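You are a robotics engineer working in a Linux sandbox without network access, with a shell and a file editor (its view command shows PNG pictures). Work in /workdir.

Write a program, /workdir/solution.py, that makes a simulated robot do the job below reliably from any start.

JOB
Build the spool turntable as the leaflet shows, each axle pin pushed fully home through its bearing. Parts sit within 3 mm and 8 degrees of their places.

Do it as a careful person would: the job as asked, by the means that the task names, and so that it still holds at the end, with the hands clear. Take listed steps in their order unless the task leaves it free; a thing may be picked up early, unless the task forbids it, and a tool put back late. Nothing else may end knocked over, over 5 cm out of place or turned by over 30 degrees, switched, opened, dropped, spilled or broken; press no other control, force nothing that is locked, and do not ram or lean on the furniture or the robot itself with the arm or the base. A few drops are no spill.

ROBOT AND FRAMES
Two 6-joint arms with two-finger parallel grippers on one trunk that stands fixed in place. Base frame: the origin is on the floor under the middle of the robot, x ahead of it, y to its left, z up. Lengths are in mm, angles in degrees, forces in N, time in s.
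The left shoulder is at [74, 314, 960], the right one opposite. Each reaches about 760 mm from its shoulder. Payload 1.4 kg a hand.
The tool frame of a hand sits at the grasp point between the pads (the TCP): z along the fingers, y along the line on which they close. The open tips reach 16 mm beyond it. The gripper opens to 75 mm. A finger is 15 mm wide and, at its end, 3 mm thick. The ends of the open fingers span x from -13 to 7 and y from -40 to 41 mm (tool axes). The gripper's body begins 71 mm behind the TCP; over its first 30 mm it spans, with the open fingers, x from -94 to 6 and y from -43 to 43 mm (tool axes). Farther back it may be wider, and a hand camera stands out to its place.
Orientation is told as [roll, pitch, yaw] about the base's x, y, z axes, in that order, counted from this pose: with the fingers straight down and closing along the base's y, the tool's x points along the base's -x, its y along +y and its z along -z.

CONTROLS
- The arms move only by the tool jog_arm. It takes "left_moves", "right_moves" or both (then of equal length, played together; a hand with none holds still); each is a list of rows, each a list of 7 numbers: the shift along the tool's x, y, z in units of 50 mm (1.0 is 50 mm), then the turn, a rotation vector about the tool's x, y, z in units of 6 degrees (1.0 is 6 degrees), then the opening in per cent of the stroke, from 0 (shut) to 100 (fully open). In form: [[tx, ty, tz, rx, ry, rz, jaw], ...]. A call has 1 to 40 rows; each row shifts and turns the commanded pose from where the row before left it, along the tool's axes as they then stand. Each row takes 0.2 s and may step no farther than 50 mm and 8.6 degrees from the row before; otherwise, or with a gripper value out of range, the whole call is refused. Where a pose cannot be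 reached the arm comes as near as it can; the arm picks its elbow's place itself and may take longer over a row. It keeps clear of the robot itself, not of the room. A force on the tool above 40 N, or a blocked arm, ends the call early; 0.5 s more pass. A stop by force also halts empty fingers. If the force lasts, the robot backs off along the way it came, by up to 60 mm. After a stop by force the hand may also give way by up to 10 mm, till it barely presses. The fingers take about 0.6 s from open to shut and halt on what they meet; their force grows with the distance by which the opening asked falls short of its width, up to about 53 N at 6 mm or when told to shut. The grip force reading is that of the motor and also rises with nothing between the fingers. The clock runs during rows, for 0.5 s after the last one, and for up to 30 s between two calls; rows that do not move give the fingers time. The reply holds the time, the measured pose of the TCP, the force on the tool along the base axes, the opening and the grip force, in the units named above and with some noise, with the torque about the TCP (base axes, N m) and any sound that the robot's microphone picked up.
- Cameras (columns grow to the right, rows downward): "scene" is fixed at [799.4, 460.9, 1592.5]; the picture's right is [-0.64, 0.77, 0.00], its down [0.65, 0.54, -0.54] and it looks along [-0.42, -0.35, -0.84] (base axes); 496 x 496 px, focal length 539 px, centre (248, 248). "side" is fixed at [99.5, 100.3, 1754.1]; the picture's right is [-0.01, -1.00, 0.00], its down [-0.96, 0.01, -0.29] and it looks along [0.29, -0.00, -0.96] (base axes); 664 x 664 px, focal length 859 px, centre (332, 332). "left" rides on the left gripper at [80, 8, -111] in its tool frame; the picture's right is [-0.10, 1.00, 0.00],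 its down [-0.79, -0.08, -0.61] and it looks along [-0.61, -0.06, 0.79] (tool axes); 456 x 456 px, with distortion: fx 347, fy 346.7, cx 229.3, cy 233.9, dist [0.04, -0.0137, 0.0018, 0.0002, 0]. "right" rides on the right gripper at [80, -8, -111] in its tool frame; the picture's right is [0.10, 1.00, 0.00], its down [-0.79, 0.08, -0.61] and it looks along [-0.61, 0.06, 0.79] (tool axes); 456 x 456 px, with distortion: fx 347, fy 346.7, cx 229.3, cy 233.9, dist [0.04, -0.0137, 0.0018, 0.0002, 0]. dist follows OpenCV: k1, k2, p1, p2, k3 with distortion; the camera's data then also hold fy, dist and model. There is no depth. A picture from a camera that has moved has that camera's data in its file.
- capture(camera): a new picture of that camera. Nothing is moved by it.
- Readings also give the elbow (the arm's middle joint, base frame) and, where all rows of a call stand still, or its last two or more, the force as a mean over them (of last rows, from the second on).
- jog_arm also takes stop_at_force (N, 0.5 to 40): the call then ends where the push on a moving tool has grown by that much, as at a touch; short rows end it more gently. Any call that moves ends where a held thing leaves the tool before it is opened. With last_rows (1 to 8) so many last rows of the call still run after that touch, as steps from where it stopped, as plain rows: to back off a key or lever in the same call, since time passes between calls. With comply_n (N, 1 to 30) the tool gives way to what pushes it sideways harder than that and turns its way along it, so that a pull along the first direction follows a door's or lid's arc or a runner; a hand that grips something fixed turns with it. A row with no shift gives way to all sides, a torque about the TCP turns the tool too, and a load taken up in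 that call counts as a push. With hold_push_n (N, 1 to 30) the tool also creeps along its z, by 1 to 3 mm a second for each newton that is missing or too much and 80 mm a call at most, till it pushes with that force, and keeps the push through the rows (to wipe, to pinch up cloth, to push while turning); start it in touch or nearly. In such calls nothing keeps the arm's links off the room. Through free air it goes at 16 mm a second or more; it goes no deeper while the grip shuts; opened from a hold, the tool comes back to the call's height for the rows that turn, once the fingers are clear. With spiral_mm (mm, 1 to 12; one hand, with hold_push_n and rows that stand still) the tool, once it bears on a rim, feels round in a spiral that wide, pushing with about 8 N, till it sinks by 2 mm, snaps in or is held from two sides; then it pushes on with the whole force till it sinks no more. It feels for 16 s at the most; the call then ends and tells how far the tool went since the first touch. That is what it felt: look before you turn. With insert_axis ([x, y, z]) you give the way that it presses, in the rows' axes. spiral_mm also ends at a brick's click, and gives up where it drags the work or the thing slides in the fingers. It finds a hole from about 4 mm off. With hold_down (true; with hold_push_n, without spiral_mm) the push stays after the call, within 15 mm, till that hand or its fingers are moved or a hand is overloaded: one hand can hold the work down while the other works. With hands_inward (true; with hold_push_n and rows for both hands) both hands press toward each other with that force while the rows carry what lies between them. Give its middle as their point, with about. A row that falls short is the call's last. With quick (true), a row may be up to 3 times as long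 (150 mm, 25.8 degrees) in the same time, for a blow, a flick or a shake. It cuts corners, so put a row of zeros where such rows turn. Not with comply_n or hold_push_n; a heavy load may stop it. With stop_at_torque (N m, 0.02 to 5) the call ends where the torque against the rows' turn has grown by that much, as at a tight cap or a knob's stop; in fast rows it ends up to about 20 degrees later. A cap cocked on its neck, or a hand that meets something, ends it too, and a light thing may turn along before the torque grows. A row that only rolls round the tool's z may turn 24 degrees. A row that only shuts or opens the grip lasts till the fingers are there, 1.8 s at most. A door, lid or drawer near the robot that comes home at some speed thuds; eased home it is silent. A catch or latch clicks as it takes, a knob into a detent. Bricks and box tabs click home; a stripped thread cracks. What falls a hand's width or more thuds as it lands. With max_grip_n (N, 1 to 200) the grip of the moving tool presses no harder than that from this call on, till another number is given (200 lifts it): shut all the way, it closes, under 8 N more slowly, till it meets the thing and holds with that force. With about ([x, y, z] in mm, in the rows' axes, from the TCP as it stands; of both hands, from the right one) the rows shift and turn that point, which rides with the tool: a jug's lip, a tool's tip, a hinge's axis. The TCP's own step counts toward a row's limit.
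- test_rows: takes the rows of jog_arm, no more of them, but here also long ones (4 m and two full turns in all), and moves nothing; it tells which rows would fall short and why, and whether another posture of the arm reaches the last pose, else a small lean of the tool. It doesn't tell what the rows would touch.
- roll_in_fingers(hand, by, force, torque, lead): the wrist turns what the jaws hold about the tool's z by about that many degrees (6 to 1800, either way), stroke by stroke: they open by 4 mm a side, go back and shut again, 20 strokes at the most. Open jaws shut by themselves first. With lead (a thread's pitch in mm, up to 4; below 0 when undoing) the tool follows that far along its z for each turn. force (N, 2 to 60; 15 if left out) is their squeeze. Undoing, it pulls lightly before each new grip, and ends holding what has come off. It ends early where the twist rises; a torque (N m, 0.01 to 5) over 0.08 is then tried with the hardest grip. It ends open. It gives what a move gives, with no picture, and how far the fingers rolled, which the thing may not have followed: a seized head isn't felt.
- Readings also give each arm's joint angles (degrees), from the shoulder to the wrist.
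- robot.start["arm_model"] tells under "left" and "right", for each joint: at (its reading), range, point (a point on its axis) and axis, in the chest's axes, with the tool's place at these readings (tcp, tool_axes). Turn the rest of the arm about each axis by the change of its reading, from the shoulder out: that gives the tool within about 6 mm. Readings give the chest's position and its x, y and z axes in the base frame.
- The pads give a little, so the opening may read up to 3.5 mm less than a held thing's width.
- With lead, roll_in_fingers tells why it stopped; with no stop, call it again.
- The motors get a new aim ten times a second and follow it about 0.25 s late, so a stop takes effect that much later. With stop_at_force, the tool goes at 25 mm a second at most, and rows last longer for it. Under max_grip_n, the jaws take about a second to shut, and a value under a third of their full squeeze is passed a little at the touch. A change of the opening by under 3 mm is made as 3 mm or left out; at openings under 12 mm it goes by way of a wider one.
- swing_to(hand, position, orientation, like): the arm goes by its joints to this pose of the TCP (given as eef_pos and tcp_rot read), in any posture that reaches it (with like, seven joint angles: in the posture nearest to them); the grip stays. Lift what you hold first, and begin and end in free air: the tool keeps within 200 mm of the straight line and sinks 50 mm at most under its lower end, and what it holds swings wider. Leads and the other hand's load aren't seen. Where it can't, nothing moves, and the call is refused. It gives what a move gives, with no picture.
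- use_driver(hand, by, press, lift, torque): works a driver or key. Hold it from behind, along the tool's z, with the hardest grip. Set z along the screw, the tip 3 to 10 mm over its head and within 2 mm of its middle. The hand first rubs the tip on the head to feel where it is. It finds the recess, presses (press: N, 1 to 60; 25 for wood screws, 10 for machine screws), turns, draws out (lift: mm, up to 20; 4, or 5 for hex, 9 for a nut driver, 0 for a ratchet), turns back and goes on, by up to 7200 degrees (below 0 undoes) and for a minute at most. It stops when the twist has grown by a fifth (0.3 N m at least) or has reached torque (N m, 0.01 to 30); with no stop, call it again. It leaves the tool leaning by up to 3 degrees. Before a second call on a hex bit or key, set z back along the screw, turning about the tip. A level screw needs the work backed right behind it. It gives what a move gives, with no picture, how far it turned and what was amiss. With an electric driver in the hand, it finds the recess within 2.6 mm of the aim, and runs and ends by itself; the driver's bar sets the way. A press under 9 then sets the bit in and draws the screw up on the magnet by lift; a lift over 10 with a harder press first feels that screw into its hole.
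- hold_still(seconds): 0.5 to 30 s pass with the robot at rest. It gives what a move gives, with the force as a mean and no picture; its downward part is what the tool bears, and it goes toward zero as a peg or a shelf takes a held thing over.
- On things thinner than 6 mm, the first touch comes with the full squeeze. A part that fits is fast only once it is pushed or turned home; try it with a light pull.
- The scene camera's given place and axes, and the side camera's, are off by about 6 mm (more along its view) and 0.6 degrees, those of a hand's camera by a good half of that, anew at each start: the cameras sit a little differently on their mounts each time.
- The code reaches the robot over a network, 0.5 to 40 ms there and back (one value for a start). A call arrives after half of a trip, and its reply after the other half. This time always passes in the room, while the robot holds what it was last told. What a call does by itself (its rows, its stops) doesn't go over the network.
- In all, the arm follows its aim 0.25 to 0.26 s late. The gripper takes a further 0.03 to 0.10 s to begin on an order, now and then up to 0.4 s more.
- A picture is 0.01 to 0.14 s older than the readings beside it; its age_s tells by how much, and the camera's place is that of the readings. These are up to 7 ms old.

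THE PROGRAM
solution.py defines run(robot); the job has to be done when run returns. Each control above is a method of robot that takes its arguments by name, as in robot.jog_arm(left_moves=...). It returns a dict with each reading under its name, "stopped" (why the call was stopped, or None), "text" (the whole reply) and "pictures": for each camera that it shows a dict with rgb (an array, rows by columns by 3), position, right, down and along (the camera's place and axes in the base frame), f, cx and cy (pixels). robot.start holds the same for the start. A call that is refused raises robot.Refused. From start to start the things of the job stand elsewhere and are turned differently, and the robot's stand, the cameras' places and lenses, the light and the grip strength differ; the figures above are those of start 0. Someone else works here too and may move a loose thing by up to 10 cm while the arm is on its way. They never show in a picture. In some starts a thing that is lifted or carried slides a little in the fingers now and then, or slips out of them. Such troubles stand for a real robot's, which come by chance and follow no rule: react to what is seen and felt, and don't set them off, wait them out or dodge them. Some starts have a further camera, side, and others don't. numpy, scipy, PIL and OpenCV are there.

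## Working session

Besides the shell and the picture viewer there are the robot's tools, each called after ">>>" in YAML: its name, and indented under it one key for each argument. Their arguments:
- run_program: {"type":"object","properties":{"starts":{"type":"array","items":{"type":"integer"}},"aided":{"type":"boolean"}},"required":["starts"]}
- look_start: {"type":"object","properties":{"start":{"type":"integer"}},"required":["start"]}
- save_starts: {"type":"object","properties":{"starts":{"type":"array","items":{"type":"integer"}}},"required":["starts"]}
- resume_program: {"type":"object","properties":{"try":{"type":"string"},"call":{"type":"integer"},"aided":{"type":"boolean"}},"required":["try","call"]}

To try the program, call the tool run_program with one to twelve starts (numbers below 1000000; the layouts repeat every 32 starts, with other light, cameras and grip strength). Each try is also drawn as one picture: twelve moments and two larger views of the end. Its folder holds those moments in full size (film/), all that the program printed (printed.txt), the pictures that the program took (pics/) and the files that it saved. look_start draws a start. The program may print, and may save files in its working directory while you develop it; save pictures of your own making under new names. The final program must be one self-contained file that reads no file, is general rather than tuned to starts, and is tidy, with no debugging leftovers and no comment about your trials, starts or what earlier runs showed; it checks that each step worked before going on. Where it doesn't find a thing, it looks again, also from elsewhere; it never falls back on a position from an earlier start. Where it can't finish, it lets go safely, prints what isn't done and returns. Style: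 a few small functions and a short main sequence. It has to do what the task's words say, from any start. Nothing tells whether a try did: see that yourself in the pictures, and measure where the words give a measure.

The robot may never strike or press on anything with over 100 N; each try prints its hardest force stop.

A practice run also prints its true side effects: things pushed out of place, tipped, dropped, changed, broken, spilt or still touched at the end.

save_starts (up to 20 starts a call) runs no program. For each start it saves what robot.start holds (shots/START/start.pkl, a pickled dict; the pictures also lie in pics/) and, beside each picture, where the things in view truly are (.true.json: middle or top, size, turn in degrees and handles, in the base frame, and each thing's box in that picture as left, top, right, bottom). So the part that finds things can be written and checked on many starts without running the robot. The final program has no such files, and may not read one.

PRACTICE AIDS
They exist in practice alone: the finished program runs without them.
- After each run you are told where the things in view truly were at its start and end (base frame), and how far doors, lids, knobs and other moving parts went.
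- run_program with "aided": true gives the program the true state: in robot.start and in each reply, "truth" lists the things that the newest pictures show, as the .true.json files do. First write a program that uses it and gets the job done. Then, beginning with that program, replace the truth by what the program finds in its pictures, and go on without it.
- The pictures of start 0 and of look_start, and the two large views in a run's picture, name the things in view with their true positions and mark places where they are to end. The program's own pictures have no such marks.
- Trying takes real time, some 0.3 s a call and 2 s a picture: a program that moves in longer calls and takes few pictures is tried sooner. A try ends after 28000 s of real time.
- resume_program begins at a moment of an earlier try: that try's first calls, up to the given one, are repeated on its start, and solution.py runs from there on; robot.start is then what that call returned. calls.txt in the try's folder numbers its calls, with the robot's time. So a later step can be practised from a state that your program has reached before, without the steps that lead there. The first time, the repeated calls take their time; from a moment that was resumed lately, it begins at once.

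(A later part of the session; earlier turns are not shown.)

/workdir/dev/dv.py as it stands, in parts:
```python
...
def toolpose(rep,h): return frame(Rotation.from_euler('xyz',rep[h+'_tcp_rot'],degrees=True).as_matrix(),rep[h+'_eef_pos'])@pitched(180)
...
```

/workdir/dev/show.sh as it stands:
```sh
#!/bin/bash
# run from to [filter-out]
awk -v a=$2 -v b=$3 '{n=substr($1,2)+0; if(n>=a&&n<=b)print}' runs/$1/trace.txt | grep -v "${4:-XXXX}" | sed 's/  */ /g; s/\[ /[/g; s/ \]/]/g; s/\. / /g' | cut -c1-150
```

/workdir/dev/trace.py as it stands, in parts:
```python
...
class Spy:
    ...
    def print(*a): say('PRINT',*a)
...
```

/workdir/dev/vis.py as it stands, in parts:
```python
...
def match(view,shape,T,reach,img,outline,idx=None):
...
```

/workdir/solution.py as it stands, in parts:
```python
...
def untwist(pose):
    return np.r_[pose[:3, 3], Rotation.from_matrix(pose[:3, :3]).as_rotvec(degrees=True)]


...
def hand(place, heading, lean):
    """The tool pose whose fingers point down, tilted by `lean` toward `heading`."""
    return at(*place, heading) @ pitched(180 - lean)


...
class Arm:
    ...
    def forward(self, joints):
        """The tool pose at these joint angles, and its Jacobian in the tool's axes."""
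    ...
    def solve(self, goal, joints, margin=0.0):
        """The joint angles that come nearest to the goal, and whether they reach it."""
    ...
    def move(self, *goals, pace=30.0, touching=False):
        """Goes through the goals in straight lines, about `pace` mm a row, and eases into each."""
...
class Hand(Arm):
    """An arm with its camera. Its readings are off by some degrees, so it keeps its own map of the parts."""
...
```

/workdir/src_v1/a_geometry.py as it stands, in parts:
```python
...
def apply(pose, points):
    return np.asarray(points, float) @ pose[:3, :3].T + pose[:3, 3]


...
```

>>> run_program:
  starts: [3200,3203,3219,3226,3228,3230]
  aided: true

```text
start 3200: the program ran to its end; ended at 221 s after 126 calls; force stops 0; side effects: none; picture: runs/021_start3200/film.png
truly, at the start (base frame, mm): teal turntable base middle [433.0, 41.0, 748.0], turned 139.0 degrees; skate bearing middle [495.0, 321.0, 750.0], turned -142.0 degrees; yellow axle pin middle [364.0, 288.0, 745.0], turned -74.0 degrees; skate bearing middle [498.0, 275.0, 750.0], turned -143.0 degrees; yellow axle pin middle [377.0, 243.0, 745.0], turned -74.0 degrees; skate bearing middle [501.0, 229.0, 750.0], turned -143.0 degrees; yellow axle pin middle [389.0, 199.0, 745.0], turned -74.0 degrees; skate bearing middle [503.0, 186.0, 751.0], turned -87.0 degrees; orange spool platter middle [535.0, -220.0, 746.0], turned 80.0 degrees; pin board middle [376.0, 243.0, 736.0], turned -74.0 degrees; bearing stand middle [499.0, 253.0, 741.0], turned -87.0 degrees; turntable leaflet middle [729.0, 235.0, 863.0], turned -90.0 degrees; red scrap tray middle [510.0, 570.0, 741.0], turned -90.0 degrees; winder leaflet middle [731.0, -190.0,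 863.0], turned 90.0 degrees
truly, at the end (base frame, mm): teal turntable base middle [433.0, 41.0, 748.0], turned 139.0 degrees; skate bearing middle [415.0, 314.0, 741.0], turned -11.0 degrees; yellow axle pin middle [398.0, 304.0, 742.0], turned 17.0 degrees; skate bearing middle [441.0, 225.0, 741.0], turned -177.0 degrees; yellow axle pin middle [384.0, 243.0, 745.0], turned -76.0 degrees; skate bearing middle [464.0, 168.0, 733.0], turned 59.0 degrees; yellow axle pin middle [389.0, 157.0, 747.0], turned -101.0 degrees; skate bearing middle [444.0, 75.0, 738.0], turned -104.0 degrees; orange spool platter middle [535.0, -220.0, 746.0], turned 80.0 degrees; pin board middle [383.0, 245.0, 736.0], turned -74.0 degrees; bearing stand middle [497.0, 254.0, 741.0], turned -88.0 degrees

start 3203: the program crashed; ended at 199 s after 108 calls; force stops 0; side effects: none; picture: runs/021_start3203/film.png
truly, at the start (base frame, mm): teal turntable base middle [378.0, 39.0, 748.0], turned 131.0 degrees; skate bearing middle [512.0, 267.0, 750.0], turned -131.0 degrees; yellow axle pin middle [383.0, 294.0, 745.0], turned -72.0 degrees; skate bearing middle [524.0, 222.0, 750.0], turned -131.0 degrees; yellow axle pin middle [398.0, 250.0, 745.0], turned -72.0 degrees; skate bearing middle [536.0, 178.0, 750.0], turned -132.0 degrees; yellow axle pin middle [412.0, 207.0, 745.0], turned -72.0 degrees; skate bearing middle [547.0, 135.0, 751.0], turned -75.0 degrees; orange spool platter middle [486.0, -201.0, 746.0], turned 19.0 degrees; pin board middle [397.0, 250.0, 736.0], turned -72.0 degrees; bearing stand middle [530.0, 201.0, 741.0], turned -75.0 degrees; turntable leaflet middle [729.0, 235.0, 863.0], turned -90.0 degrees
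truly, at the end (base frame, mm): teal turntable base middle [378.0, 39.0, 748.0], turned 131.0 degrees; skate bearing middle [539.0, 25.0, 741.0], turned -24.0 degrees; yellow axle pin middle [333.0, 55.0, 742.0], turned -115.0 degrees; skate bearing middle [302.0, -30.0, 733.0], turned -116.0 degrees; yellow axle pin middle [420.0, 202.0, 745.0], turned 79.0 degrees; skate bearing middle [468.0, 167.0, 733.0], turned -92.0 degrees; yellow axle pin middle [422.0, 148.0, 737.0], turned -160.0 degrees; skate bearing middle [613.0, 117.0, 733.0], turned -62.0 degrees; orange spool platter middle [486.0, -201.0, 746.0], turned 19.0 degrees; bearing stand middle [527.0, 205.0, 741.0], turned -76.0 degrees; turntable leaflet middle [729.0, 235.0, 863.0], turned -90.0 degrees; pin board middle [397.0, 250.0, 736.0], turned -72.0 degrees; winder leaflet middle [731.0, -190.0, 863.0], turned 90.0 degrees; walnut top plate middle [895.0, 270.0, 745.0], turned 90.0 degrees; plate rest middle [895.0, 270.0, 736.0], turned 90.0 degrees; winder base middle [940.0, 10.0, 755.0], turned 90.0 degrees
Traceback (most recent call last):
  File "solution.py", line 1189, in run
    left.grip(75); left.travel(hand((p[0]-30,p[1],880),left.facing(p),5)); left.look(); tr('skate','axle')
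                   ~~~~~~~~~~~^^^^^^^^^^^^^^^^^^^^^^^^^^^^^^^^^^^^^^^^^^^
  File "solution.py", line 629, in travel
    self.move(goal, pace=25 if self.held else 40)
    ~~~~~~~~~^^^^^^^^^^^^^^^^^^^^^^^^^^^^^^^^^^^^
  File "solution.py", line 494, in move
    raise Trouble(f"the {self.side} hand cannot reach {goal[:3, 3].round()}")
<run_path>.Trouble: the left hand cannot reach [514. 142. 880.]

start 3219: the program ran to its end; ended at 206 s after 181 calls; force stops 0; side effects: none; picture: runs/021_start3219/film.png
truly, at the start (base frame, mm): teal turntable base middle [344.0, 65.0, 748.0], turned 122.0 degrees; skate bearing middle [532.0, 249.0, 750.0], turned -166.0 degrees; yellow axle pin middle [303.0, 315.0, 745.0], turned -93.0 degrees; skate bearing middle [517.0, 206.0, 750.0], turned -166.0 degrees; yellow axle pin middle [301.0, 269.0, 745.0], turned -93.0 degrees; skate bearing middle [501.0, 163.0, 750.0], turned -167.0 degrees; yellow axle pin middle [298.0, 223.0, 745.0], turned -93.0 degrees; skate bearing middle [486.0, 121.0, 751.0], turned -110.0 degrees; orange spool platter middle [370.0, -216.0, 746.0], turned 168.0 degrees; pin board middle [300.0, 269.0, 736.0], turned -93.0 degrees; bearing stand middle [509.0, 185.0, 741.0], turned -110.0 degrees; turntable leaflet middle [679.0, 285.0, 863.0], turned -90.0 degrees; red scrap tray middle [460.0, 620.0, 741.0], turned -90.0 degrees
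truly, at the end (base frame, mm): teal turntable base middle [344.0, 65.0, 748.0], turned 122.0 degrees; skate bearing middle [437.0, 127.0, 733.0], turned -126.0 degrees; yellow axle pin middle [303.0, 315.0, 745.0], turned -93.0 degrees; skate bearing middle [143.0, 82.0, 49.0], turned 45.0 degrees; yellow axle pin middle [301.0, 269.0, 745.0], turned -93.0 degrees; skate bearing middle [452.0, 142.0, 733.0], turned 100.0 degrees; yellow axle pin middle [298.0, 223.0, 745.0], turned -93.0 degrees; skate bearing middle [486.0, 121.0, 751.0], turned -109.0 degrees; orange spool platter middle [370.0, -216.0, 746.0], turned 168.0 degrees; pin board middle [300.0, 269.0, 736.0], turned -93.0 degrees; bearing stand middle [509.0, 185.0, 741.0], turned -109.0 degrees; turntable leaflet middle [679.0, 285.0, 863.0], turned -90.0 degrees; red scrap tray middle [460.0, 620.0, 741.0], turned -90.0 degrees

start 3226: the program crashed; ended at 48 s after 24 calls; force stops 0; side effects: none; picture: runs/021_start3226/film.png
truly, at the start (base frame, mm): teal turntable base middle [533.0, 36.0, 748.0], turned -61.0 degrees; skate bearing middle [588.0, 336.0, 750.0], turned -136.0 degrees; yellow axle pin middle [453.0, 343.0, 745.0], turned -76.0 degrees; skate bearing middle [596.0, 290.0, 750.0], turned -137.0 degrees; yellow axle pin middle [464.0, 299.0, 745.0], turned -76.0 degrees; skate bearing middle [603.0, 245.0, 750.0], turned -138.0 degrees; yellow axle pin middle [476.0, 254.0, 745.0], turned -76.0 degrees; skate bearing middle [610.0, 202.0, 751.0], turned -81.0 degrees; orange spool platter middle [572.0, -215.0, 746.0], turned -58.0 degrees; knurled collar middle [500.0, 800.0, 736.0], turned -90.0 degrees; blue silicone sock middle [570.0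, 750.0, 744.0], turned -90.0 degrees; red scrap tray middle [610.0, 620.0, 741.0], turned -90.0 degrees; pin board middle [464.0, 299.0, 736.0], turned -76.0 degrees
truly, at the end (base frame, mm): teal turntable base middle [533.0, 36.0, 748.0], turned -61.0 degrees; skate bearing middle [588.0, 336.0, 750.0], turned 11.0 degrees; yellow axle pin middle [453.0, 343.0, 745.0], turned -76.0 degrees; skate bearing middle [596.0, 291.0, 750.0], turned -172.0 degrees; yellow axle pin middle [464.0, 299.0, 745.0], turned -76.0 degrees; skate bearing middle [603.0, 246.0, 750.0], turned -158.0 degrees; yellow axle pin middle [476.0, 254.0, 745.0], turned -76.0 degrees; skate bearing middle [610.0, 202.0, 751.0], turned -81.0 degrees; orange spool platter middle [572.0, -215.0, 746.0], turned -58.0 degrees; bearing stand middle [599.0, 269.0, 741.0], turned -81.0 degrees; pin board middle [464.0, 299.0, 736.0], turned -76.0 degrees; turntable leaflet middle [829.0, 285.0, 863.0], turned -90.0 degrees; red scrap tray middle [610.0, 620.0, 741.0], turned -90.0 degrees; walnut top plate middle [995.0, 320.0, 745.0], turned 90.0 degrees; plate rest middle [995.0, 320.0, 736.0], turned 90.0 degrees
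Traceback (most recent call last):
  File "solution.py", line 1189, in run
    left.grip(75); left.travel(hand((p[0]-30,p[1],880),left.facing(p),5)); left.look(); tr('skate','axle')
                   ~~~~~~~~~~~^^^^^^^^^^^^^^^^^^^^^^^^^^^^^^^^^^^^^^^^^^^
  File "solution.py", line 629, in travel
    self.move(goal, pace=25 if self.held else 40)
    ~~~~~~~~~^^^^^^^^^^^^^^^^^^^^^^^^^^^^^^^^^^^^
  File "solution.py", line 494, in move
    raise Trouble(f"the {self.side} hand cannot reach {goal[:3, 3].round()}")
<run_path>.Trouble: the left hand cannot reach [567. 244. 880.]

start 3228: the program crashed; ended at 41 s after 20 calls; force stops 0; side effects: none; picture: runs/021_start3228/film.png
truly, at the start (base frame, mm): teal turntable base middle [532.0, -97.0, 748.0], turned -51.0 degrees; skate bearing middle [620.0, 184.0, 750.0], turned -179.0 degrees; yellow axle pin middle [462.0, 159.0, 745.0], turned -88.0 degrees; skate bearing middle [595.0, 146.0, 750.0], turned 180.0 degrees; yellow axle pin middle [463.0, 113.0, 745.0], turned -88.0 degrees; skate bearing middle [569.0, 108.0, 750.0], turned 179.0 degrees; yellow axle pin middle [464.0, 67.0, 745.0], turned -88.0 degrees; skate bearing middle [545.0, 71.0, 751.0], turned -124.0 degrees; orange spool platter middle [476.0, -342.0, 746.0], turned -34.0 degrees; knurled collar middle [450.0, 650.0, 736.0], turned -90.0 degrees; blue silicone sock middle [520.0, 600.0, 744.0], turned -90.0 degrees; red scrap tray middle [560.0, 470.0, 741.0], turned -90.0 degrees; pin board middle [462.0, 113.0, 736.0], turned -88.0 degrees
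truly, at the end (base frame, mm): teal turntable base middle [532.0, -97.0, 748.0], turned -51.0 degrees; skate bearing middle [620.0, 184.0, 750.0], turned 146.0 degrees; yellow axle pin middle [462.0, 159.0, 745.0], turned -88.0 degrees; skate bearing middle [594.0, 146.0, 750.0], turned 146.0 degrees; yellow axle pin middle [463.0, 113.0, 745.0], turned -88.0 degrees; skate bearing middle [570.0, 109.0, 750.0], turned -159.0 degrees; yellow axle pin middle [464.0, 67.0, 745.0], turned -88.0 degrees; skate bearing middle [545.0, 71.0, 751.0], turned -124.0 degrees; orange spool platter middle [476.0, -342.0, 746.0], turned -34.0 degrees; bearing stand middle [582.0, 127.0, 741.0], turned -124.0 degrees; pin board middle [462.0, 113.0, 736.0], turned -88.0 degrees; turntable leaflet middle [779.0, 135.0, 863.0], turned -90.0 degrees; red scrap tray middle [560.0, 470.0, 741.0], turned -90.0 degrees
Traceback (most recent call last):
  File "solution.py", line 1189, in run
    left.grip(75); left.travel(hand((p[0]-30,p[1],880),left.facing(p),5)); left.look(); tr('skate','axle')
                   ~~~~~~~~~~~^^^^^^^^^^^^^^^^^^^^^^^^^^^^^^^^^^^^^^^^^^^
  File "solution.py", line 629, in travel
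    self.move(goal, pace=25 if self.held else 40)
    ~~~~~~~~~^^^^^^^^^^^^^^^^^^^^^^^^^^^^^^^^^^^^
  File "solution.py", line 494, in move
    raise Trouble(f"the {self.side} hand cannot reach {goal[:3, 3].round()}")
<run_path>.Trouble: the left hand cannot reach [532. 106. 880.]

start 3230: the program crashed; ended at 126 s after 64 calls; force stops 0; side effects: none; picture: runs/021_start3230/film.png
truly, at the start (base frame, mm): teal turntable base middle [497.0, 52.0, 748.0], turned 167.0 degrees; skate bearing middle [494.0, 354.0, 750.0], turned -129.0 degrees; yellow axle pin middle [364.0, 241.0, 745.0], turned -101.0 degrees; skate bearing middle [508.0, 310.0, 750.0], turned -129.0 degrees; yellow axle pin middle [355.0, 195.0, 745.0], turned -101.0 degrees; skate bearing middle [522.0, 266.0, 750.0], turned -130.0 degrees; yellow axle pin middle [347.0, 150.0, 745.0], turned -101.0 degrees; skate bearing middle [535.0, 224.0, 751.0], turned -73.0 degrees; orange spool platter middle [515.0, -203.0, 746.0], turned 105.0 degrees; red scrap tray middle [510.0, 620.0, 741.0], turned -90.0 degrees; blue silicone sock middle [470.0, 750.0, 744.0], turned -90.0 degrees; knurled collar middle [400.0, 800.0, 736.0], turned -90.0 degrees; pin board middle [355.0, 196.0, 736.0], turned -101.0 degrees; bearing stand middle [515.0, 289.0, 741.0], turned -73.0 degrees
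truly, at the end (base frame, mm): teal turntable base middle [497.0, 52.0, 748.0], turned 167.0 degrees; skate bearing middle [487.0, 25.0, 746.0], turned 154.0 degrees; yellow axle pin middle [364.0, 241.0, 745.0], turned -101.0 degrees; skate bearing middle [490.0, 227.0, 747.0], turned -141.0 degrees; yellow axle pin middle [355.0, 195.0, 745.0], turned -101.0 degrees; skate bearing middle [465.0, 231.0, 733.0], turned -100.0 degrees; yellow axle pin middle [622.0, 70.0, 737.0], turned 64.0 degrees; skate bearing middle [490.0, 227.0, 733.0], turned -74.0 degrees; orange spool platter middle [515.0, -203.0, 746.0], turned 105.0 degrees; bearing stand middle [515.0, 289.0, 741.0], turned -73.0 degrees; pin board middle [355.0, 196.0, 736.0], turned -101.0 degrees; turntable leaflet middle [729.0, 285.0, 863.0], turned -90.0 degrees; winder leaflet middle [731.0, -140.0, 863.0], turned 90.0 degrees; winder base middle [940.0, 60.0, 755.0], turned 90.0 degrees; orange crank gear middle [910.0, -130.0, 752.0], turned 90.0 degrees
Traceback (most recent call last):
  File "solution.py", line 1189, in run
    left.grip(75); left.travel(hand((p[0]-30,p[1],880),left.facing(p),5)); left.look(); tr('skate','axle')
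                   ~~~~~~~~~~~^^^^^^^^^^^^^^^^^^^^^^^^^^^^^^^^^^^^^^^^^^^
  File "solution.py", line 629, in travel
    self.move(goal, pace=25 if self.held else 40)
    ~~~~~~~~~^^^^^^^^^^^^^^^^^^^^^^^^^^^^^^^^^^^^
  File "solution.py", line 494, in move
    raise Trouble(f"the {self.side} hand cannot reach {goal[:3, 3].round()}")
<run_path>.Trouble: the left hand cannot reach [518.  58. 880.]
```

```bash
cd /workdir && for s in 3226 3228; do dev/show.sh 021_start$s 0 30 "nudge\|held" | grep -v File | head -24; done; dev/show.sh 021_start3219 40 181 "nudge\|held\|track\|truth" | head -40; for s in 3200 3203 3230; do grep -h "INJECT\|trouble" runs/021_start$s/trace.txt | cut -c1-100; grep "truth" runs/021_start$s/trace.txt | tail -1| cut -c1-600; done
```

```text
[3] discover platter [588.8 -204.7 740.8 -0.2 -3.1 -0.6]
[3] discover base None
[5] discover base [530 49.5 735.7 0.7 -0.2 30.5]
[8] discover base [522.8 39.9 720.5 1.6 1.2 28.2]
[8] discover bearing stand None
[8] discover pin board [466.4 299.1 729.9 -0.2 0.2 -76.3]
[10] discover bearing stand None
[12] discover bearing stand [603.1 268.5 730.4 0.3 -0.3 -81.4]
[12] = fetch ['left', 'upright bearing']
[13] grip left 25 -> 24.5 0.1
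[15] track bearing stand q0.75 [600.1 269 728.3 -0.3 0.2 -81.1] moved [0.2 -1.4 -1.4 -0.3 0.2 0.4]
[17] track bearing stand q0.75 [600 268.1 728.5 0.3 0 -81.1] moved [0.6 -0.9 0.3 0.3 0 0.]
[21] track bearing stand q0.73 [599.7 268.5 728.5 -0 0.1 -80.9] moved [-0.5 -0 0.1 -0 0.1 0.2]
[21] steered [-0 0.2 -0.5 -0.1 0.1 -0.1] lean 25 j3 62
[22] grip left 0 -> 6.0 59.3
[23] trouble the left hand cannot reach [572 58 827.]
[24] grip left 75 -> 74.5 0.0
[24] CRASH Traceback (most recent call last):
 left.grip(75); left.travel(hand((p[0]-30,p[1],880),left.facing(p),5)); left.look(); tr('skate','axle')
 ~~~~~~~~~~~^^^^^^^^^^^^^^^^^^^^^^^^^^^^^^^^^^^^^^^^^^^
 ~~~~~~~~~^^^^^^^^^^^^^^^^^^^^^^^^^^^^^^^^^^^^
 raise Trouble(f"the {self.side} hand cannot reach {goal[:3, 3].round()}")
<run_path>.Trouble: the left hand cannot reach [567 244 880.]

[3] discover platter [464.2 -353.2 722.9 -0.9 1.8 0.4]
[3] discover base [531.3 -104.1 726.4 0.5 0.2 38.4]
[6] discover base None
[6] discover bearing stand None
[6] discover pin board [473.9 102.1 740.2 2.6 -1.7 -88.3]
[8] discover base [525 -109.8 734.9 -0.3 1.7 39.7]
[8] discover bearing stand None
[10] discover bearing stand [586.3 129.6 735.8 0.9 1.6 -123.4]
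[10] = fetch ['left', 'upright bearing']
[11] grip left 25 -> 24.6 0.0
[13] track bearing stand q0.71 [580.7 122 735.7 -0.9 -0.2 -123.5] moved [2.6 3.2 3.1 -0.9 -0.2 -0.2]
[15] track bearing stand q0.72 [582.4 121.9 736.1 0.1 0.1 -123.4] moved [-0.5 0 0.1 0.1 0.1 0.1]
[17] track bearing stand q0.73 [582.2 122.4 735.9 -0.1 0 -123.3] moved [-0.4 -0.4 -0.1 -0.1 0 0.1]
[17] steered [-0.3 -1.1 0.7 -0.1 0.1 -0.1] lean 20 j3 62
[18] grip left 0 -> 6.2 51.1
[19] trouble the left hand cannot reach [565 -74 832.]
[20] grip left 75 -> 74.8 0.1
[20] CRASH Traceback (most recent call last):
 left.grip(75); left.travel(hand((p[0]-30,p[1],880),left.facing(p),5)); left.look(); tr('skate','axle')
 ~~~~~~~~~~~^^^^^^^^^^^^^^^^^^^^^^^^^^^^^^^^^^^^^^^^^^^
 ~~~~~~~~~^^^^^^^^^^^^^^^^^^^^^^^^^^^^^^^^^^^^
 raise Trouble(f"the {self.side} hand cannot reach {goal[:3, 3].round()}")
<run_path>.Trouble: the left hand cannot reach [532 106 880.]

[43] steered [0.8 0.3 0.5 0.1 -0 0.] lean 15 j3 82
[44] grip left 0 -> 6.3 59.8
[47] INJECTED DROP of upright bearing at [292 42 829.]
[47] trouble injected drop
[48] grip left 75 -> 74.5 0.0
[50] = fetch ['left', 'upright bearing']
[51] grip left 25 -> 25.2 0.1
[62] steered [-0.8 -0.9 0.6 -0.3 0.3 0.1] lean 15 j3 78
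[63] grip left 0 -> 6.3 59.8
[66] INJECTED DROP of upright bearing at [395 70 830.]
[66] trouble injected drop
[67] grip left 75 -> 74.9 0.1
[69] = fetch ['left', 'pin']
[70] grip left 32 -> 32.5 0.1
[74] TROUBLE in steer : the left hand did not get into line with the pin board
[74] trouble the left hand did not get into line with the pin board
[75] grip left 75 -> 74.9 0.0
[78] = fetch ['left', 'pin']
[79] grip left 32 -> 32.2 0.1
[83] TROUBLE in steer : the pin board is not where it was
[83] trouble the pin board is not where it was
[84] grip left 75 -> 74.9 0.1
[90] discover pin board None
[93] discover pin board None
[96] discover pin board None
[99] discover pin board None
[102] discover pin board None
[105] discover pin board None
[108] discover pin board None
[111] discover pin board None
[114] discover pin board None
[117] discover pin board None
[120] discover pin board None
[123] discover pin board None
[123] trouble the pin board is not to be seen
[124] grip left 75 -> 74.9 0.1
[131] discover pin board None
[134] discover pin board None
[137] discover pin board None
[140] discover pin board None
[17] INJECTED DROP of upright bearing at [416.  81. 828.]
[17] trouble injected drop
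[31] INJECTED DROP of upright bearing at [454. 157. 828.]
[31] trouble injected drop
[45] INJECTED DROP of upright bearing at [488. 221. 831.]
[45] trouble injected drop
[59] INJECTED DROP of pin at [399. 126. 826.]
[59] trouble injected drop
[73] INJECTED DROP of pin at [366. 185. 826.]
[73] trouble injected drop
[99] trouble the left hand did not get into line with the pin board
[114] INJECTED DROP of flat bearing at [430.  40. 842.]
[114] trouble injected drop
[126] truth [('skate ', [415.0, 314.0, 741.0], -11.0, 90), ('yellow', [398.0, 304.0, 742.0], 17.0, 56), ('skate ', [441.0, 225.0, 741.0], -177.0, 90), ('yellow', [384.0, 243.0, 745.0], -76.0, 90), ('skate ', [464.0, 168.0, 733.0], 59.0, 180), ('yellow', [389.0, 157.0, 747.0], -101.0, 180), ('skate ', [444.0, 75.0, 738.0], -104.0, 0)]
[18] INJECTED DROP of upright bearing at [435. 125. 823.]
[18] trouble injected drop
[34] INJECTED DROP of upright bearing at [338.  12. 823.]
[34] trouble injected drop
[48] INJECTED DROP of upright bearing at [428.  61. 822.]
[48] trouble injected drop
[64] INJECTED DROP of pin at [363. 108. 820.]
[64] trouble injected drop
[78] INJECTED DROP of pin at [327.  24. 822.]
[78] trouble injected drop
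[92] INJECTED DROP of pin at [387. 249. 877.]
[92] trouble injected drop
[107] INJECTED DROP of flat bearing at [544. 142. 854.]
[107] trouble injected drop
[95] truth [('skate ', [539.0, 25.0, 741.0], -24.0, 90), ('yellow', [333.0, 55.0, 742.0], -115.0, 90), ('skate ', [302.0, -30.0, 733.0], -116.0, 180), ('yellow', [420.0, 202.0, 745.0], 79.0, 90), ('skate ', [468.0, 167.0, 733.0], -92.0, 0), ('yellow', [422.0, 148.0, 737.0], -160.0, 90), ('skate ', [547.0, 137.0, 751.0], -75.0, 0)]
[17] INJECTED DROP of upright bearing at [525. 155. 830.]
[17] trouble injected drop
[32] INJECTED DROP of upright bearing at [472. 160. 826.]
[32] trouble injected drop
[47] INJECTED DROP of upright bearing at [476.  -1. 831.]
[47] trouble injected drop
[63] INJECTED DROP of pin at [548.  58. 818.]
[63] trouble injected drop
[50] truth [('skate ', [487.0, 25.0, 746.0], 154.0, 90), ('yellow', [364.0, 241.0, 745.0], -101.0, 90), ('skate ', [490.0, 227.0, 747.0], -141.0, 85), ('yellow', [355.0, 195.0, 745.0], -101.0, 90), ('skate ', [465.0, 231.0, 733.0], -100.0, 0), ('yellow', [347.0, 150.0, 745.0], -101.0, 90), ('skate ', [490.0, 227.0, 733.0], -74.0, 180)]
```

```bash
cd /workdir && dev/show.sh 021_start3219 69 92 "truth"; cat dev/mont.py; ls runs/021_start3219/ov | tr '\n' ' ' | cut -c1-400; python3 - <<'E'
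import sys; sys.path.insert(0,'dev')
import cv2,numpy as np
ims=[cv2.resize(cv2.imread(f'runs/021_start3219/ov/{n:04d}.jpg'),None,fx=.55,fy=.55,interpolation=cv2.INTER_AREA) for n in (72,74,81,83,90,99)]
cv2.imwrite('/tmp/a.png',np.vstack([np.hstack(ims[:3]),np.hstack(ims[3:])]))
E
```

```text
[69] = fetch ['left', 'pin']
[70] grip left 32 -> 32.5 0.1
[72] track pin board q0.73 [304 268.1 731.2 -0.4 0.7 -96.2] moved [-1.9 -4.3 0.5 -0.4 0.7 1.]
[74] track pin board q0.76 [304.2 265.2 730.5 -0 -0 -96.4] moved [1.8 -0.1 -0.2 -0 -0 -0.2]
[74] TROUBLE in steer : the left hand did not get into line with the pin board
[74] trouble the left hand did not get into line with the pin board
[75] grip left 75 -> 74.9 0.0
[78] = fetch ['left', 'pin']
[79] grip left 32 -> 32.2 0.1
[81] track pin board q0.78 [304.3 264 730.7 0 -0.4 -96.6] moved [1.1 0.2 0.1 0 -0.4 -0.3]
[83] track pin board q0.04 [263.7 231.6 738.9 -0.1 -0.1 -94.7] moved [37.5 -36.6 8 -0.1 -0.1 1.9]
[83] TROUBLE in steer : the pin board is not where it was
[83] trouble the pin board is not where it was
[84] grip left 75 -> 74.9 0.1
[90] discover pin board None
import sys,cv2,numpy as np
def mont(files,out,cols=3,scale=1.0,crop=None):
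    ims=[]
    for f in files:
        m=cv2.imread(f) if isinstance(f,str) else f
        if crop: m=m[crop[1]:crop[3],crop[0]:crop[2]]
        m=cv2.resize(m,None,fx=scale,fy=scale,interpolation=cv2.INTER_CUBIC)
        if isinstance(f,str): cv2.putText(m,f.split('/')[-1][:-4],(3,14),0,0.5,(255,0,255),1)
        ims.append(m)
    h=max(m.shape[0] for m in ims);w=max(m.shape[1] for m in ims)
    rows=(len(ims)+cols-1)//cols
    W=np.zeros((h*rows,w*cols,3),np.uint8)
    for i,m in enumerate(ims): W[h*(i//cols):h*(i//cols)+m.shape[0],w*(i%cols):w*(i%cols)+m.shape[1]]=m
    cv2.imwrite(out,W)
if __name__=='__main__':
    mont(sys.argv[4:],sys.argv[1],int(sys.argv[2]),float(sys.argv[3]))
0003.jpg 0005.jpg 0007.jpg 0010.jpg 0012.jpg 0014.jpg 0016.jpg 0019.jpg 0021.jpg 0024.jpg 0027.jpg 0034.jpg 0037.jpg 0039.jpg 0043.jpg 0050.jpg 0053.jpg 0055.jpg 0060.jpg 0062.jpg 0069.jpg 0072.jpg 0074.jpg 0078.jpg 0081.jpg 0083.jpg 0087.jpg 0090.jpg 0093.jpg 0096.jpg 0099.jpg 0102.jpg 0105.jpg 0108.jpg 0111.jpg 0114.jpg 0117.jpg 0120.jpg 0123.jpg 0127.jpg 0131.jpg 0134.jpg 0137.jpg 0140.jpg 0143
```

View /tmp/a.png

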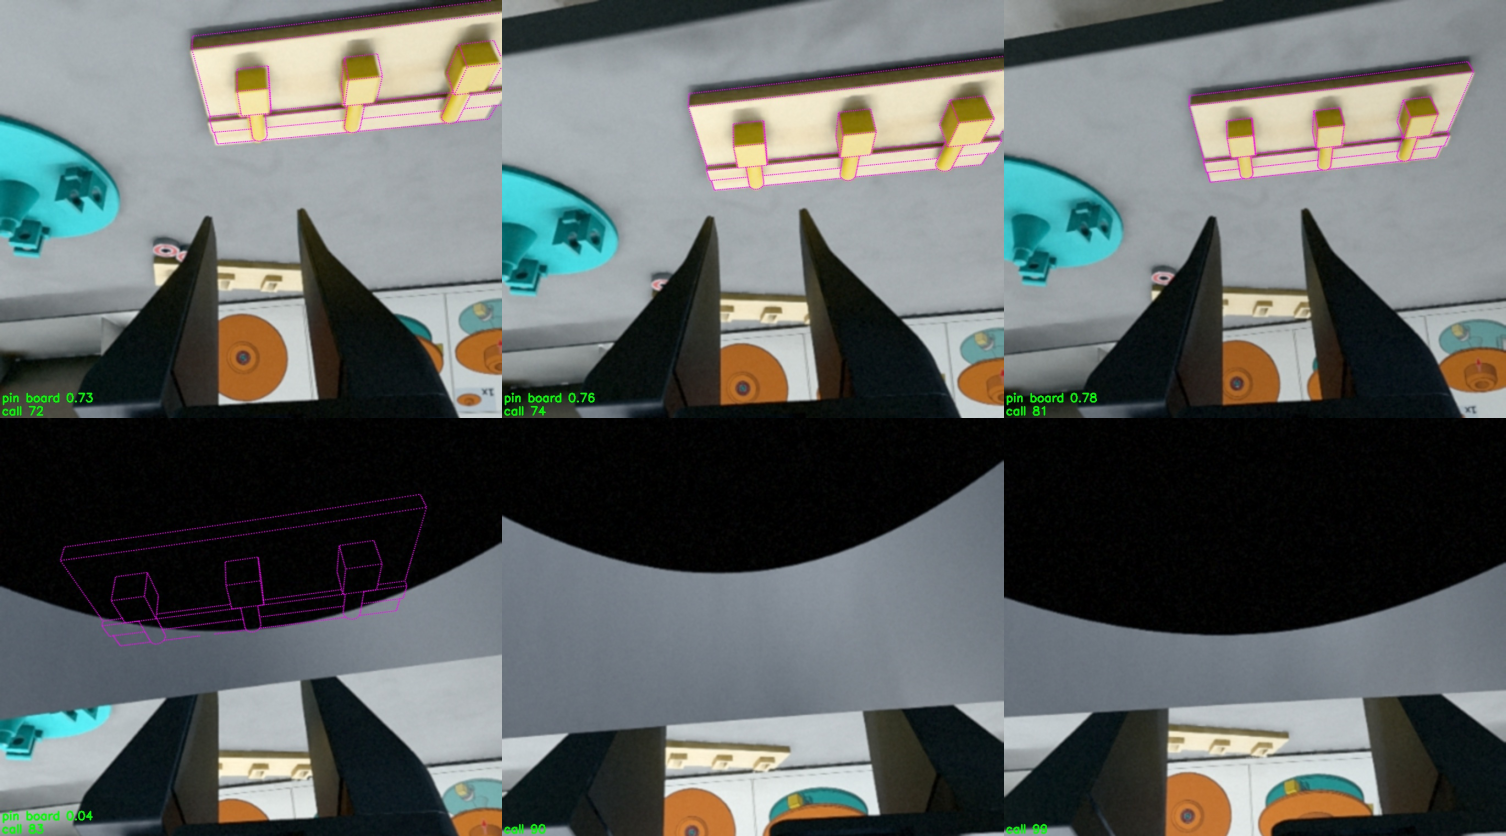

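```bash
cd /workdir && python3 - <<'E'
import pickle,numpy as np
L=pickle.load(open('runs/021_start3219/log.pkl','rb'))
for n in (71,73,80,82,85,86):
    r=L[n][1]; print(n,L[n][0],r['left_eef_pos'],r['left_tcp_rot'],r['left_joint angles'],r['left_wrist_force']); print('   ',r['text'][:330].replace('\n',' | '))
E
```

```text
71 jog_arm [290.6, 221.1, 823.6] [1.4, -26.0, -7.8] [21.7, -6.9, 0.0, 150.9, 11.0, 97.4, 12.6] [0.1, -0.8, 0.0]
    clock: 130.5 | left_eef_pos: [290.6, 221.1, 823.6] | left_tcp_rot: [1.4, -26.0, -7.8] | left_wrist_force: [0.1, -0.8, 0.0] | left_moment: [-0.02, 0.02, 0.0] | left_gripper_width: 32.5 | left_gripper_force: 0.0 | left_joint angles: [21.7, -6.9, 0.0, 150.9, 11.0, 97.4, 12.6] | left_elbow: [49.1, 304.0, 1222.1] | right_eef_pos: [270.2, -381.8, 958.6
73 jog_arm [282.2, 223.1, 803.6] [2.0, -23.9, -8.0] [22.1, -2.9, 0.0, 152.8, 7.2, 97.5, 12.9] [0.7, 0.9, 1.0]
    clock: 132.1 | left_eef_pos: [282.2, 223.1, 803.6] | left_tcp_rot: [2.0, -23.9, -8.0] | left_wrist_force: [0.7, 0.9, 1.0] | left_moment: [-0.01, 0.04, -0.03] | left_gripper_width: 32.5 | left_gripper_force: 0.2 | left_joint angles: [22.1, -2.9, 0.0, 152.8, 7.2, 97.5, 12.9] | left_elbow: [66.0, 297.0, 1223.9] | left hand out of reach, approached a
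80 jog_arm [265.3, 228.7, 833.0] [3.4, -20.8, -7.5] [22.9, -10.5, 0.0, 149.6, 21.7, 98.7, 14.6] [0.7, -1.3, -0.4]
    clock: 143.6 | left_eef_pos: [265.3, 228.7, 833.0] | left_tcp_rot: [3.4, -20.8, -7.5] | left_wrist_force: [0.7, -1.3, -0.4] | left_moment: [0.02, 0.0, -0.04] | left_gripper_width: 32.2 | left_gripper_force: 0.1 | left_joint angles: [22.9, -10.5, 0.0, 149.6, 21.7, 98.7, 14.6] | left_elbow: [34.2, 311.2, 1220.0] | right_eef_pos: [270.1, -381.7, 958
82 jog_arm [256.3, 234.0, 794.3] [3.4, -19.5, -7.7] [22.2, -3.6, 0.0, 155.4, 10.0, 98.1, 13.7] [0.4, -0.3, 0.8]
    clock: 146.0 | left_eef_pos: [256.3, 234.0, 794.3] | left_tcp_rot: [3.4, -19.5, -7.7] | left_wrist_force: [0.4, -0.3, 0.8] | left_moment: [0.02, 0.0, 0.02] | left_gripper_width: 32.2 | left_gripper_force: 0.1 | left_joint angles: [22.2, -3.6, 0.0, 155.4, 10.0, 98.1, 13.7] | left_elbow: [63.0, 298.9, 1222.9] | left hand out of reach, approached as
85 jog_arm [240.3, 241.7, 834.4] [4.3, -16.2, -8.2] [21.8, -13.4, 0.0, 150.7, 28.0, 97.9, 13.2] [-0.1, -0.5, -0.4]
    clock: 148.9 | left_eef_pos: [240.3, 241.7, 834.4] | left_tcp_rot: [4.3, -16.2, -8.2] | left_wrist_force: [-0.1, -0.5, -0.4] | left_moment: [0.02, 0.0, 0.03] | left_gripper_width: 74.9 | left_gripper_force: 0.0 | left_joint angles: [21.8, -13.4, 0.0, 150.7, 28.0, 97.9, 13.2] | left_elbow: [22.0, 314.9, 1217.0] | left hand out of reach, approached
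86 jog_arm [238.0, 242.8, 834.4] [4.4, -15.6, -8.2] [21.8, -13.4, 0.0, 150.6, 28.6, 97.9, 13.2] [-0.1, -0.6, -0.6]
    clock: 149.6 | left_eef_pos: [238.0, 242.8, 834.4] | left_tcp_rot: [4.4, -15.6, -8.2] | left_wrist_force: [-0.1, -0.6, -0.6] | left_moment: [-0.02, -0.02, 0.01] | left_gripper_width: 74.9 | left_gripper_force: 0.0 | left_joint angles: [21.8, -13.4, 0.0, 150.6, 28.6, 97.9, 13.2] | left_elbow: [22.0, 314.9, 1217.0] | left hand out of reach, approac
```

```bash
cd /workdir && python3 - <<'E'
import pickle,numpy as np,glob,re,collections
L=pickle.load(open('runs/021_start3219/log.pkl','rb'))
print(L[73][1].keys())
for n in (73,75,76,77,80,82,85,86,88,89):
    r=L[n][1]; print(n,L[n][0],r.get('left_eef_pos'),r['stopped'],[l for l in r['text'].split('\n') if not re.match(r'(clock|left_|right_|chest)',l)])
C=collections.Counter()
for f in glob.glob('runs/0[12][8901]_*/log.pkl'):
    if '3219' in f and '021' in f: continue
    mx=0
    for i,e in enumerate(pickle.load(open(f,'rb'))):
        for l in e[1].get('text','').split('\n'):
            if not re.match(r'(clock|left_|right_|chest)',l) and e[0]!='cap': C[re.sub(r'[-\d.]+','#',l)[:110]]+=1
        if 'left_joint angles' in e[1]: mx=max(mx,e[1]['left_joint angles'][3])
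    print(f[5:-8],mx,end='; ')
for k,v in C.most_common(14): print(v,k)
E
```

```text
dict_keys(['stopped', 'text', 'clock', 'left_eef_pos', 'left_tcp_rot', 'left_wrist_force', 'left_moment', 'left_gripper_width', 'left_gripper_force', 'left_joint angles', 'left_elbow', 'left hand out of reach, approached as far as the arm can', 'right_eef_pos', 'right_tcp_rot', 'right_wrist_force', 'right_moment', 'right_gripper_width', 'right_gripper_force', 'right_joint angles', 'right_elbow', "left joints allow a turn about the tool's z of", 'chest position', 'chest axes', 'truth', 'pictures'])
73 jog_arm [282.2, 223.1, 803.6] None ["left hand out of reach, approached as far as the arm can: row 3 (row 3: the arm would meet the robot's body; short by 4.0 mm and 0.0 degrees)", "left joints allow a turn about the tool's z of: [130.0, -110.0]"]
75 jog_arm [284.3, 221.9, 803.9] None ["left joints allow a turn about the tool's z of: [110.0, -110.0]"]
76 jog_arm [281.3, 222.7, 889.9] None ["left joints allow a turn about the tool's z of: [140.0, -110.0]"]
77 jog_arm [242.2, 229.1, 894.7] None ["left joints allow a turn about the tool's z of: [130.0, -120.0]"]
80 jog_arm [265.3, 228.7, 833.0] None ["left joints allow a turn about the tool's z of: [120.0, -110.0]"]
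82 jog_arm [256.3, 234.0, 794.3] None ["left hand out of reach, approached as far as the arm can: row 7 (row 7: the arm would meet the robot's body; short by 4.0 mm and 0.0 degrees)", "left joints allow a turn about the tool's z of: [100.0, -110.0]"]
85 jog_arm [240.3, 241.7, 834.4] None ["left hand out of reach, approached as far as the arm can: row 3 (row 3: the arm would meet the robot's body; short by 4.0 mm and 0.0 degrees)", "left joints allow a turn about the tool's z of: [0.0, -110.0]"]
86 jog_arm [238.0, 242.8, 834.4] None ["left hand out of reach, approached as far as the arm can: row 1 (row 1: the arm would meet the robot's body; short by 22.0 mm and 4.0 degrees)", "left joints allow a turn about the tool's z of: [0.0, -110.0]"]
88 jog_arm [238.2, 242.7, 834.6] None ["right joints allow a turn about the tool's z of: [150.0, -100.0]"]
89 jog_arm [248.4, 245.1, 800.3] None ["left hand out of reach, approached as far as the arm can: row 2 (row 2: the arm would meet the robot's body; short by 5.0 mm and 1.0 degrees)", "left joints allow a turn about the tool's z of: [90.0, -90.0]"]
011_start15 108.4; 019_start10027 157.5; 019_start3018 126.4; 018_start7 156.0; 020_start3217 147.9; 018_start3 144.0; 011_start21 108.8; 011_start19 109.3; 018_start2 145.3; 020_start3223 116.2; 011_start28 109.3; 020_start3216 155.0; 018_start4 135.5; 019_start5001 147.7; 020_start3208 148.1; 011_start26 109.1; 020_start3221 134.0; 020_start3225 158.1; 021_start3228 113.6; 011_start4 109.4; 020_start3218 154.8; 020_start3214 148.4; 019_start4012 139.5; 020_start3215 139.7; 010_start3 127.4; 019_start7028 139.2; 020_start3219 114.5; 019_start2021 131.8; 018_start6 141.7; 020_start3222 113.8; 019_start1005 149.7; 021_start3226 114.0; 011_start2 108.1; 018_start1 137.4; 019_start9035 159.1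; 021_start3230 146.8; 019_start6015 131.5; 019_start8010 114.9; 020_start3224 154.6; 011_start22 109.2; 021_start3203 141.4; 021_start3200 151.1; 5238 left joints allow a turn about the tool's z of: [#, #]
845 right joints allow a turn about the tool's z of: [#, #]
5 left hand out of reach, approached as far as the arm can: row # (row #: the arm would meet the robot's body; s
3 stopped in row # (left hand): the held thing left the tool; the commanded pose is now the measured one
1 heard: thud
```

```bash
cd /workdir && cat > /tmp/t.py <<'E'
exec(open('dev/dv.py').read())
import re
def geo(r):
    T=toolpose(r,'left'); c=apply(T,(80,8,-111)); w=apply(T,(-44.5,0,-240))
    return 'tcp',T[:3,3].round(),'cam',c.round(),'r',round(norm(c[:2]-(60,300))),'wrist',w.round(),'r',round(norm(w[:2]-(60,300))),np.array(r['left_joint angles']).round()
near=[]
for f in sorted(glob.glob('runs/0[12][8901]_*/log.pkl')):
    L=pickle.load(open(f,'rb')); best=None
    for i,e in enumerate(L):
        if e[0]!='jog_arm': continue
        k=[k for k in e[1] if 'out of reach' in k]
        if k and ('021_start3219' not in f or i<90): print(f[5:-8],i,len(e[2].get('left_moves',[])),e[1][k[0]][:8],e[1][k[0]][-35:],*geo(e[1]))
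        elif '021_start3219' not in f:
            g=geo(e[1]); near.append((g[5],f[5:-8],i,g))
near.sort(key=lambda x:x[0]); seen=set()
for n in near:
    if n[1] not in seen and len(seen)<8: seen.add(n[1]); print('ok',n[1],n[2],*n[3])
E
python3 /tmp/t.py
```

```text
019_start10027 295 15 row 10 ( y; short by 9.0 mm and 2.0 degrees) tcp [277. 144. 832.] cam [176. 227. 872.] r 137 wrist [ 191.  211. 1050.] r 158 [ 35. -11.   0. 157.  -3.  89.   0.]
019_start9035 294 15 row 10 ( ; short by 10.0 mm and 2.0 degrees) tcp [272. 148. 832.] cam [171. 232. 872.] r 130 wrist [ 187.  216. 1050.] r 152 [ 34. -12.   0. 158.  -2.  88.  -0.]
019_start9035 387 8 row 2 (r y; short by 5.0 mm and 1.0 degrees) tcp [261. 157. 822.] cam [161. 238. 869.] r 118 wrist [ 185.  218. 1046.] r 149 [ 34. -12.   0. 159.  -1.  88.   0.]
019_start9035 400 15 row 4 (r ; short by 39.0 mm and 7.0 degrees) tcp [247. 230. 852.] cam [147. 285. 928.] r 89 wrist [ 211.  254. 1092.] r 158 [ 19. -19.   0. 150.  28.  87.  -4.]
020_start3216 320 14 row 10 ( y; short by 5.0 mm and 1.0 degrees) tcp [287. 147. 825.] cam [184. 226. 869.] r 145 wrist [ 204.  206. 1046.] r 172 [ 34.  -6.   0. 154.  -3.  89.   0.]
021_start3219 73 12 row 3 (r y; short by 4.0 mm and 0.0 degrees) tcp [282. 223. 804.] cam [166. 244. 873.] r 120 wrist [ 225.  223. 1041.] r 182 [ 22.  -3.   0. 153.   7.  98.  13.]
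021_start3219 82 13 row 7 (r y; short by 4.0 mm and 0.0 degrees) tcp [256. 234. 794.] cam [145. 250. 872.] r 98 wrist [ 217.  225. 1035.] r 174 [ 22.  -4.   0. 155.  10.  98.  14.]
021_start3219 85 12 row 3 (r y; short by 4.0 mm and 0.0 degrees) tcp [240. 242. 834.] cam [133. 257. 919.] r 85 wrist [ 214.  227. 1077.] r 170 [ 22. -13.   0. 151.  28.  98.  13.]
021_start3219 86 10 row 1 (r ; short by 22.0 mm and 4.0 degrees) tcp [238. 243. 834.] cam [132. 258. 920.] r 84 wrist [ 214.  228. 1077.] r 170 [ 22. -13.   0. 151.  29.  98.  13.]
021_start3219 89 13 row 2 (r y; short by 5.0 mm and 1.0 degrees) tcp [248. 245. 800.] cam [133. 248. 875.] r 90 wrist [ 202.  230. 1039.] r 158 [ 21.  -9.   0. 158.  12. 101.  19.]
ok 019_start9035 401 tcp [245. 230. 852.] cam [146. 286. 929.] r 87 wrist [ 211.  253. 1093.] r 158 [ 19. -19.   0. 150.  29.  87.  -4.]
ok 018_start4 384 tcp [ 249.  204. 1001.] cam [ 164.  228. 1106.] r 127 wrist [ 277.  202. 1243.] r 238 [ 24.  -7.   0. 106.  77.  90.  14.]
ok 020_start3223 15 tcp [ 249.  202. 1003.] cam [ 163.  222. 1108.] r 129 wrist [ 275.  191. 1246.] r 241 [ 26.  -7.   0. 105.  78.  92.  16.]
ok 021_start3200 124 tcp [ 248.  201. 1001.] cam [ 166.  223. 1109.] r 131 wrist [ 282.  194. 1243.] r 246 [ 25.  -6.   0. 105.  79.  91.  15.]
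ok 019_start10027 305 tcp [275. 145. 829.] cam [174. 228. 869.] r 134 wrist [ 188.  212. 1048.] r 156 [ 35. -11.   0. 157.  -4.  89.   0.]
ok 019_start8010 11 tcp [ 250.  201. 1002.] cam [ 167.  219. 1110.] r 134 wrist [ 282.  186. 1244.] r 250 [ 26.  -5.   0. 104.  79.  93.  17.]
ok 020_start3219 15 tcp [ 250.  200. 1004.] cam [ 170.  220. 1113.] r 136 wrist [ 289.  188. 1244.] r 255 [ 26.  -4.   0. 103.  80.  92.  16.]
ok 019_start2021 370 tcp [267. 378. 959.] cam [ 173.  383. 1058.] r 140 wrist [ 279.  371. 1202.] r 230 [-18.  -9.   0. 117.  64.  89. -18.]
```

```bash
cd /workdir && cat > dev/m3.py <<'E'
def run(robot):
    left=Hand(robot,'left'); out=[]
    left.move(hand((400,250,850),0,15))
    def test(*goals):
        rows=[]; P=left.forward(left.aim)[0]
        for g in goals:
            s=untwist(inv(P)@g); rows.append([float(v) for v in (*s[:3]/50,*s[3:]/6,100)]); P=g
        return robot.test_rows(left_moves=rows)
    r=test(hand((420,250,850),0,15)); builtins.print({k:v for k,v in r.items() if k!='truth'})
    r=test(hand((230,250,760),0,25)); builtins.print({k:v for k,v in r.items() if k!='truth'})
    for y,hd in ((300,0),(220,0),(220,-25),(140,-35),(400,0),(0,0)):
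        for lean in (5,15,25,35):
            line=[]
            for z in (755,785,815,845):
                lo,hi=200,420
                for _ in range(5):
                    x=(lo+hi)/2; r=test(hand((430,y,z),hd,lean),hand((x,y,z),hd,lean))
                    if 'body' in r['text'] or 'short' in r['text']: lo=x
                    else: hi=x
                T=hand((hi,y,z),hd,lean); line.append((round(hi),apply(T,(80,8,-111)).round().astype(int).tolist(),round(left.solve(T,np.array([0,30,100,30,90,0.]))[0][2])))
            builtins.print(y,hd,lean,line)
E
cat > /tmp/x.py <<'E'
E
cat src/[a-g]_*.py > solution.py; echo "import builtins" >> solution.py; cat dev/m3.py >> solution.py
```

```text
(no output)
```

>>> run_program:
  starts: [19]
  aided: true

```text
start 19: the program ran to its end; ended at 6 s after 483 calls; force stops 0; side effects: none; picture: runs/022_start19/film.png
truly, at the start (base frame, mm): teal turntable base middle [344.0, 65.0, 748.0], turned 122.0 degrees; skate bearing middle [532.0, 249.0, 750.0], turned -166.0 degrees; yellow axle pin middle [303.0, 315.0, 745.0], turned -93.0 degrees; skate bearing middle [517.0, 206.0, 750.0], turned -166.0 degrees; yellow axle pin middle [301.0, 269.0, 745.0], turned -93.0 degrees; skate bearing middle [501.0, 163.0, 750.0], turned -167.0 degrees; yellow axle pin middle [298.0, 223.0, 745.0], turned -93.0 degrees; skate bearing middle [486.0, 121.0, 751.0], turned -110.0 degrees; orange spool platter middle [370.0, -216.0, 746.0], turned 168.0 degrees; pin board middle [300.0, 269.0, 736.0], turned -93.0 degrees; bearing stand middle [509.0, 185.0, 741.0], turned -110.0 degrees; turntable leaflet middle [679.0, 285.0, 863.0], turned -90.0 degrees
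truly, at the end (base frame, mm): teal turntable base middle [344.0, 65.0, 748.0], turned 122.0 degrees; skate bearing middle [532.0, 249.0, 750.0], turned -166.0 degrees; yellow axle pin middle [303.0, 315.0, 745.0], turned -93.0 degrees; skate bearing middle [517.0, 206.0, 750.0], turned -166.0 degrees; yellow axle pin middle [301.0, 269.0, 745.0], turned -93.0 degrees; skate bearing middle [501.0, 163.0, 750.0], turned -167.0 degrees; yellow axle pin middle [298.0, 223.0, 745.0], turned -93.0 degrees; skate bearing middle [486.0, 121.0, 751.0], turned -110.0 degrees; orange spool platter middle [370.0, -216.0, 746.0], turned 168.0 degrees; pin board middle [300.0, 269.0, 736.0], turned -93.0 degrees; bearing stand middle [509.0, 185.0, 741.0], turned -110.0 degrees; turntable leaflet middle [679.0, 285.0, 863.0], turned -90.0 degrees; red scrap tray middle [460.0, 620.0, 741.0], turned -90.0 degrees
62, [133, 308, 890], 164)]
220 0 5 [(269, [179, 228, 859], 141), (207, [118, 228, 889], 153), (207, [118, 228, 919], 150), (207, [118, 228, 949], 146)]
220 0 15 [(296, [190, 228, 842], 145), (228, [121, 228, 872], 157), (207, [101, 228, 902], 157), (207, [101, 228, 932], 152)]
220 0 25 [(310, [191, 228, 822], 151), (310, [191, 228, 852], 150), (241, [122, 228, 882], 159), (207, [87, 228, 912], 159)]
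220 0 35 [(317, [188, 228, 800], 159), (317, [188, 228, 830], 158), (317, [188, 228, 860], 155), (248, [119, 228, 890], 161)]
220 -25 5 [(255, [177, 265, 859], 144), (207, [129, 265, 889], 152), (214, [136, 265, 919], 148), (221, [143, 265, 949], 143)]
220 -25 15 [(282, [190, 272, 842], 148), (221, [128, 272, 872], 159), (214, [121, 272, 902], 156), (241, [149, 272, 932], 147)]
220 -25 25 [(296, [191, 278, 822], 155), (296, [191, 278, 852], 153), (234, [130, 278, 882], 162), (241, [136, 278, 912], 156)]
220 -25 35 [(303, [189, 282, 800], 163), (303, [189, 282, 830], 162), (303, [189, 282, 860], 159), (241, [128, 282, 890], 164)]
140 -35 5 [(248, [180, 198, 859], 135), (207, [138, 198, 889], 141), (207, [138, 198, 919], 138), (207, [138, 198, 949], 135)]
140 -35 15 [(269, [187, 207, 842], 142), (221, [138, 207, 872], 148), (214, [132, 207, 902], 146), (207, [125, 207, 932], 143)]
140 -35 25 [(282, [189, 215, 822], 149), (282, [189, 215, 852], 148), (221, [127, 215, 882], 155), (207, [114, 215, 912], 152)]
140 -35 35 [(289, [188, 221, 800], 158), (289, [188, 221, 830], 157), (289, [188, 221, 860], 154), (221, [119, 221, 890], 160)]
400 0 5 [(269, [179, 408, 859], 140), (207, [118, 408, 889], 151), (207, [118, 408, 919], 148), (207, [118, 408, 949], 144)]
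400 0 15 [(296, [190, 408, 842], 143), (207, [101, 408, 872], 158), (207, [101, 408, 902], 155), (207, [101, 408, 932], 150)]
400 0 25 [(310, [191, 408, 822], 149), (310, [191, 408, 852], 148), (214, [94, 408, 882], 161), (207, [87, 408, 912], 157)]
400 0 35 [(317, [188, 408, 800], 157), (317, [188, 408, 830], 156), (317, [188, 408, 860], 153), (207, [78, 408, 890], 162)]
0 0 5 [(420, [331, 8, 859], 64), (420, [331, 8, 889], 62), (420, [331, 8, 919], 59), (420, [331, 8, 949], 55)]
0 0 15 [(420, [314, 8, 842], 79), (420, [314, 8, 872], 77), (420, [314, 8, 902], 75), (420, [314, 8, 932], 71)]
0 0 25 [(420, [301, 8, 822], 91), (420, [301, 8, 852], 90), (420, [301, 8, 882], 88), (420, [301, 8, 912], 85)]
0 0 35 [(420, [291, 8, 800], 101), (420, [291, 8, 830], 100), (420, [291, 8, 860], 99), (420, [291, 8, 890], 96)]
```

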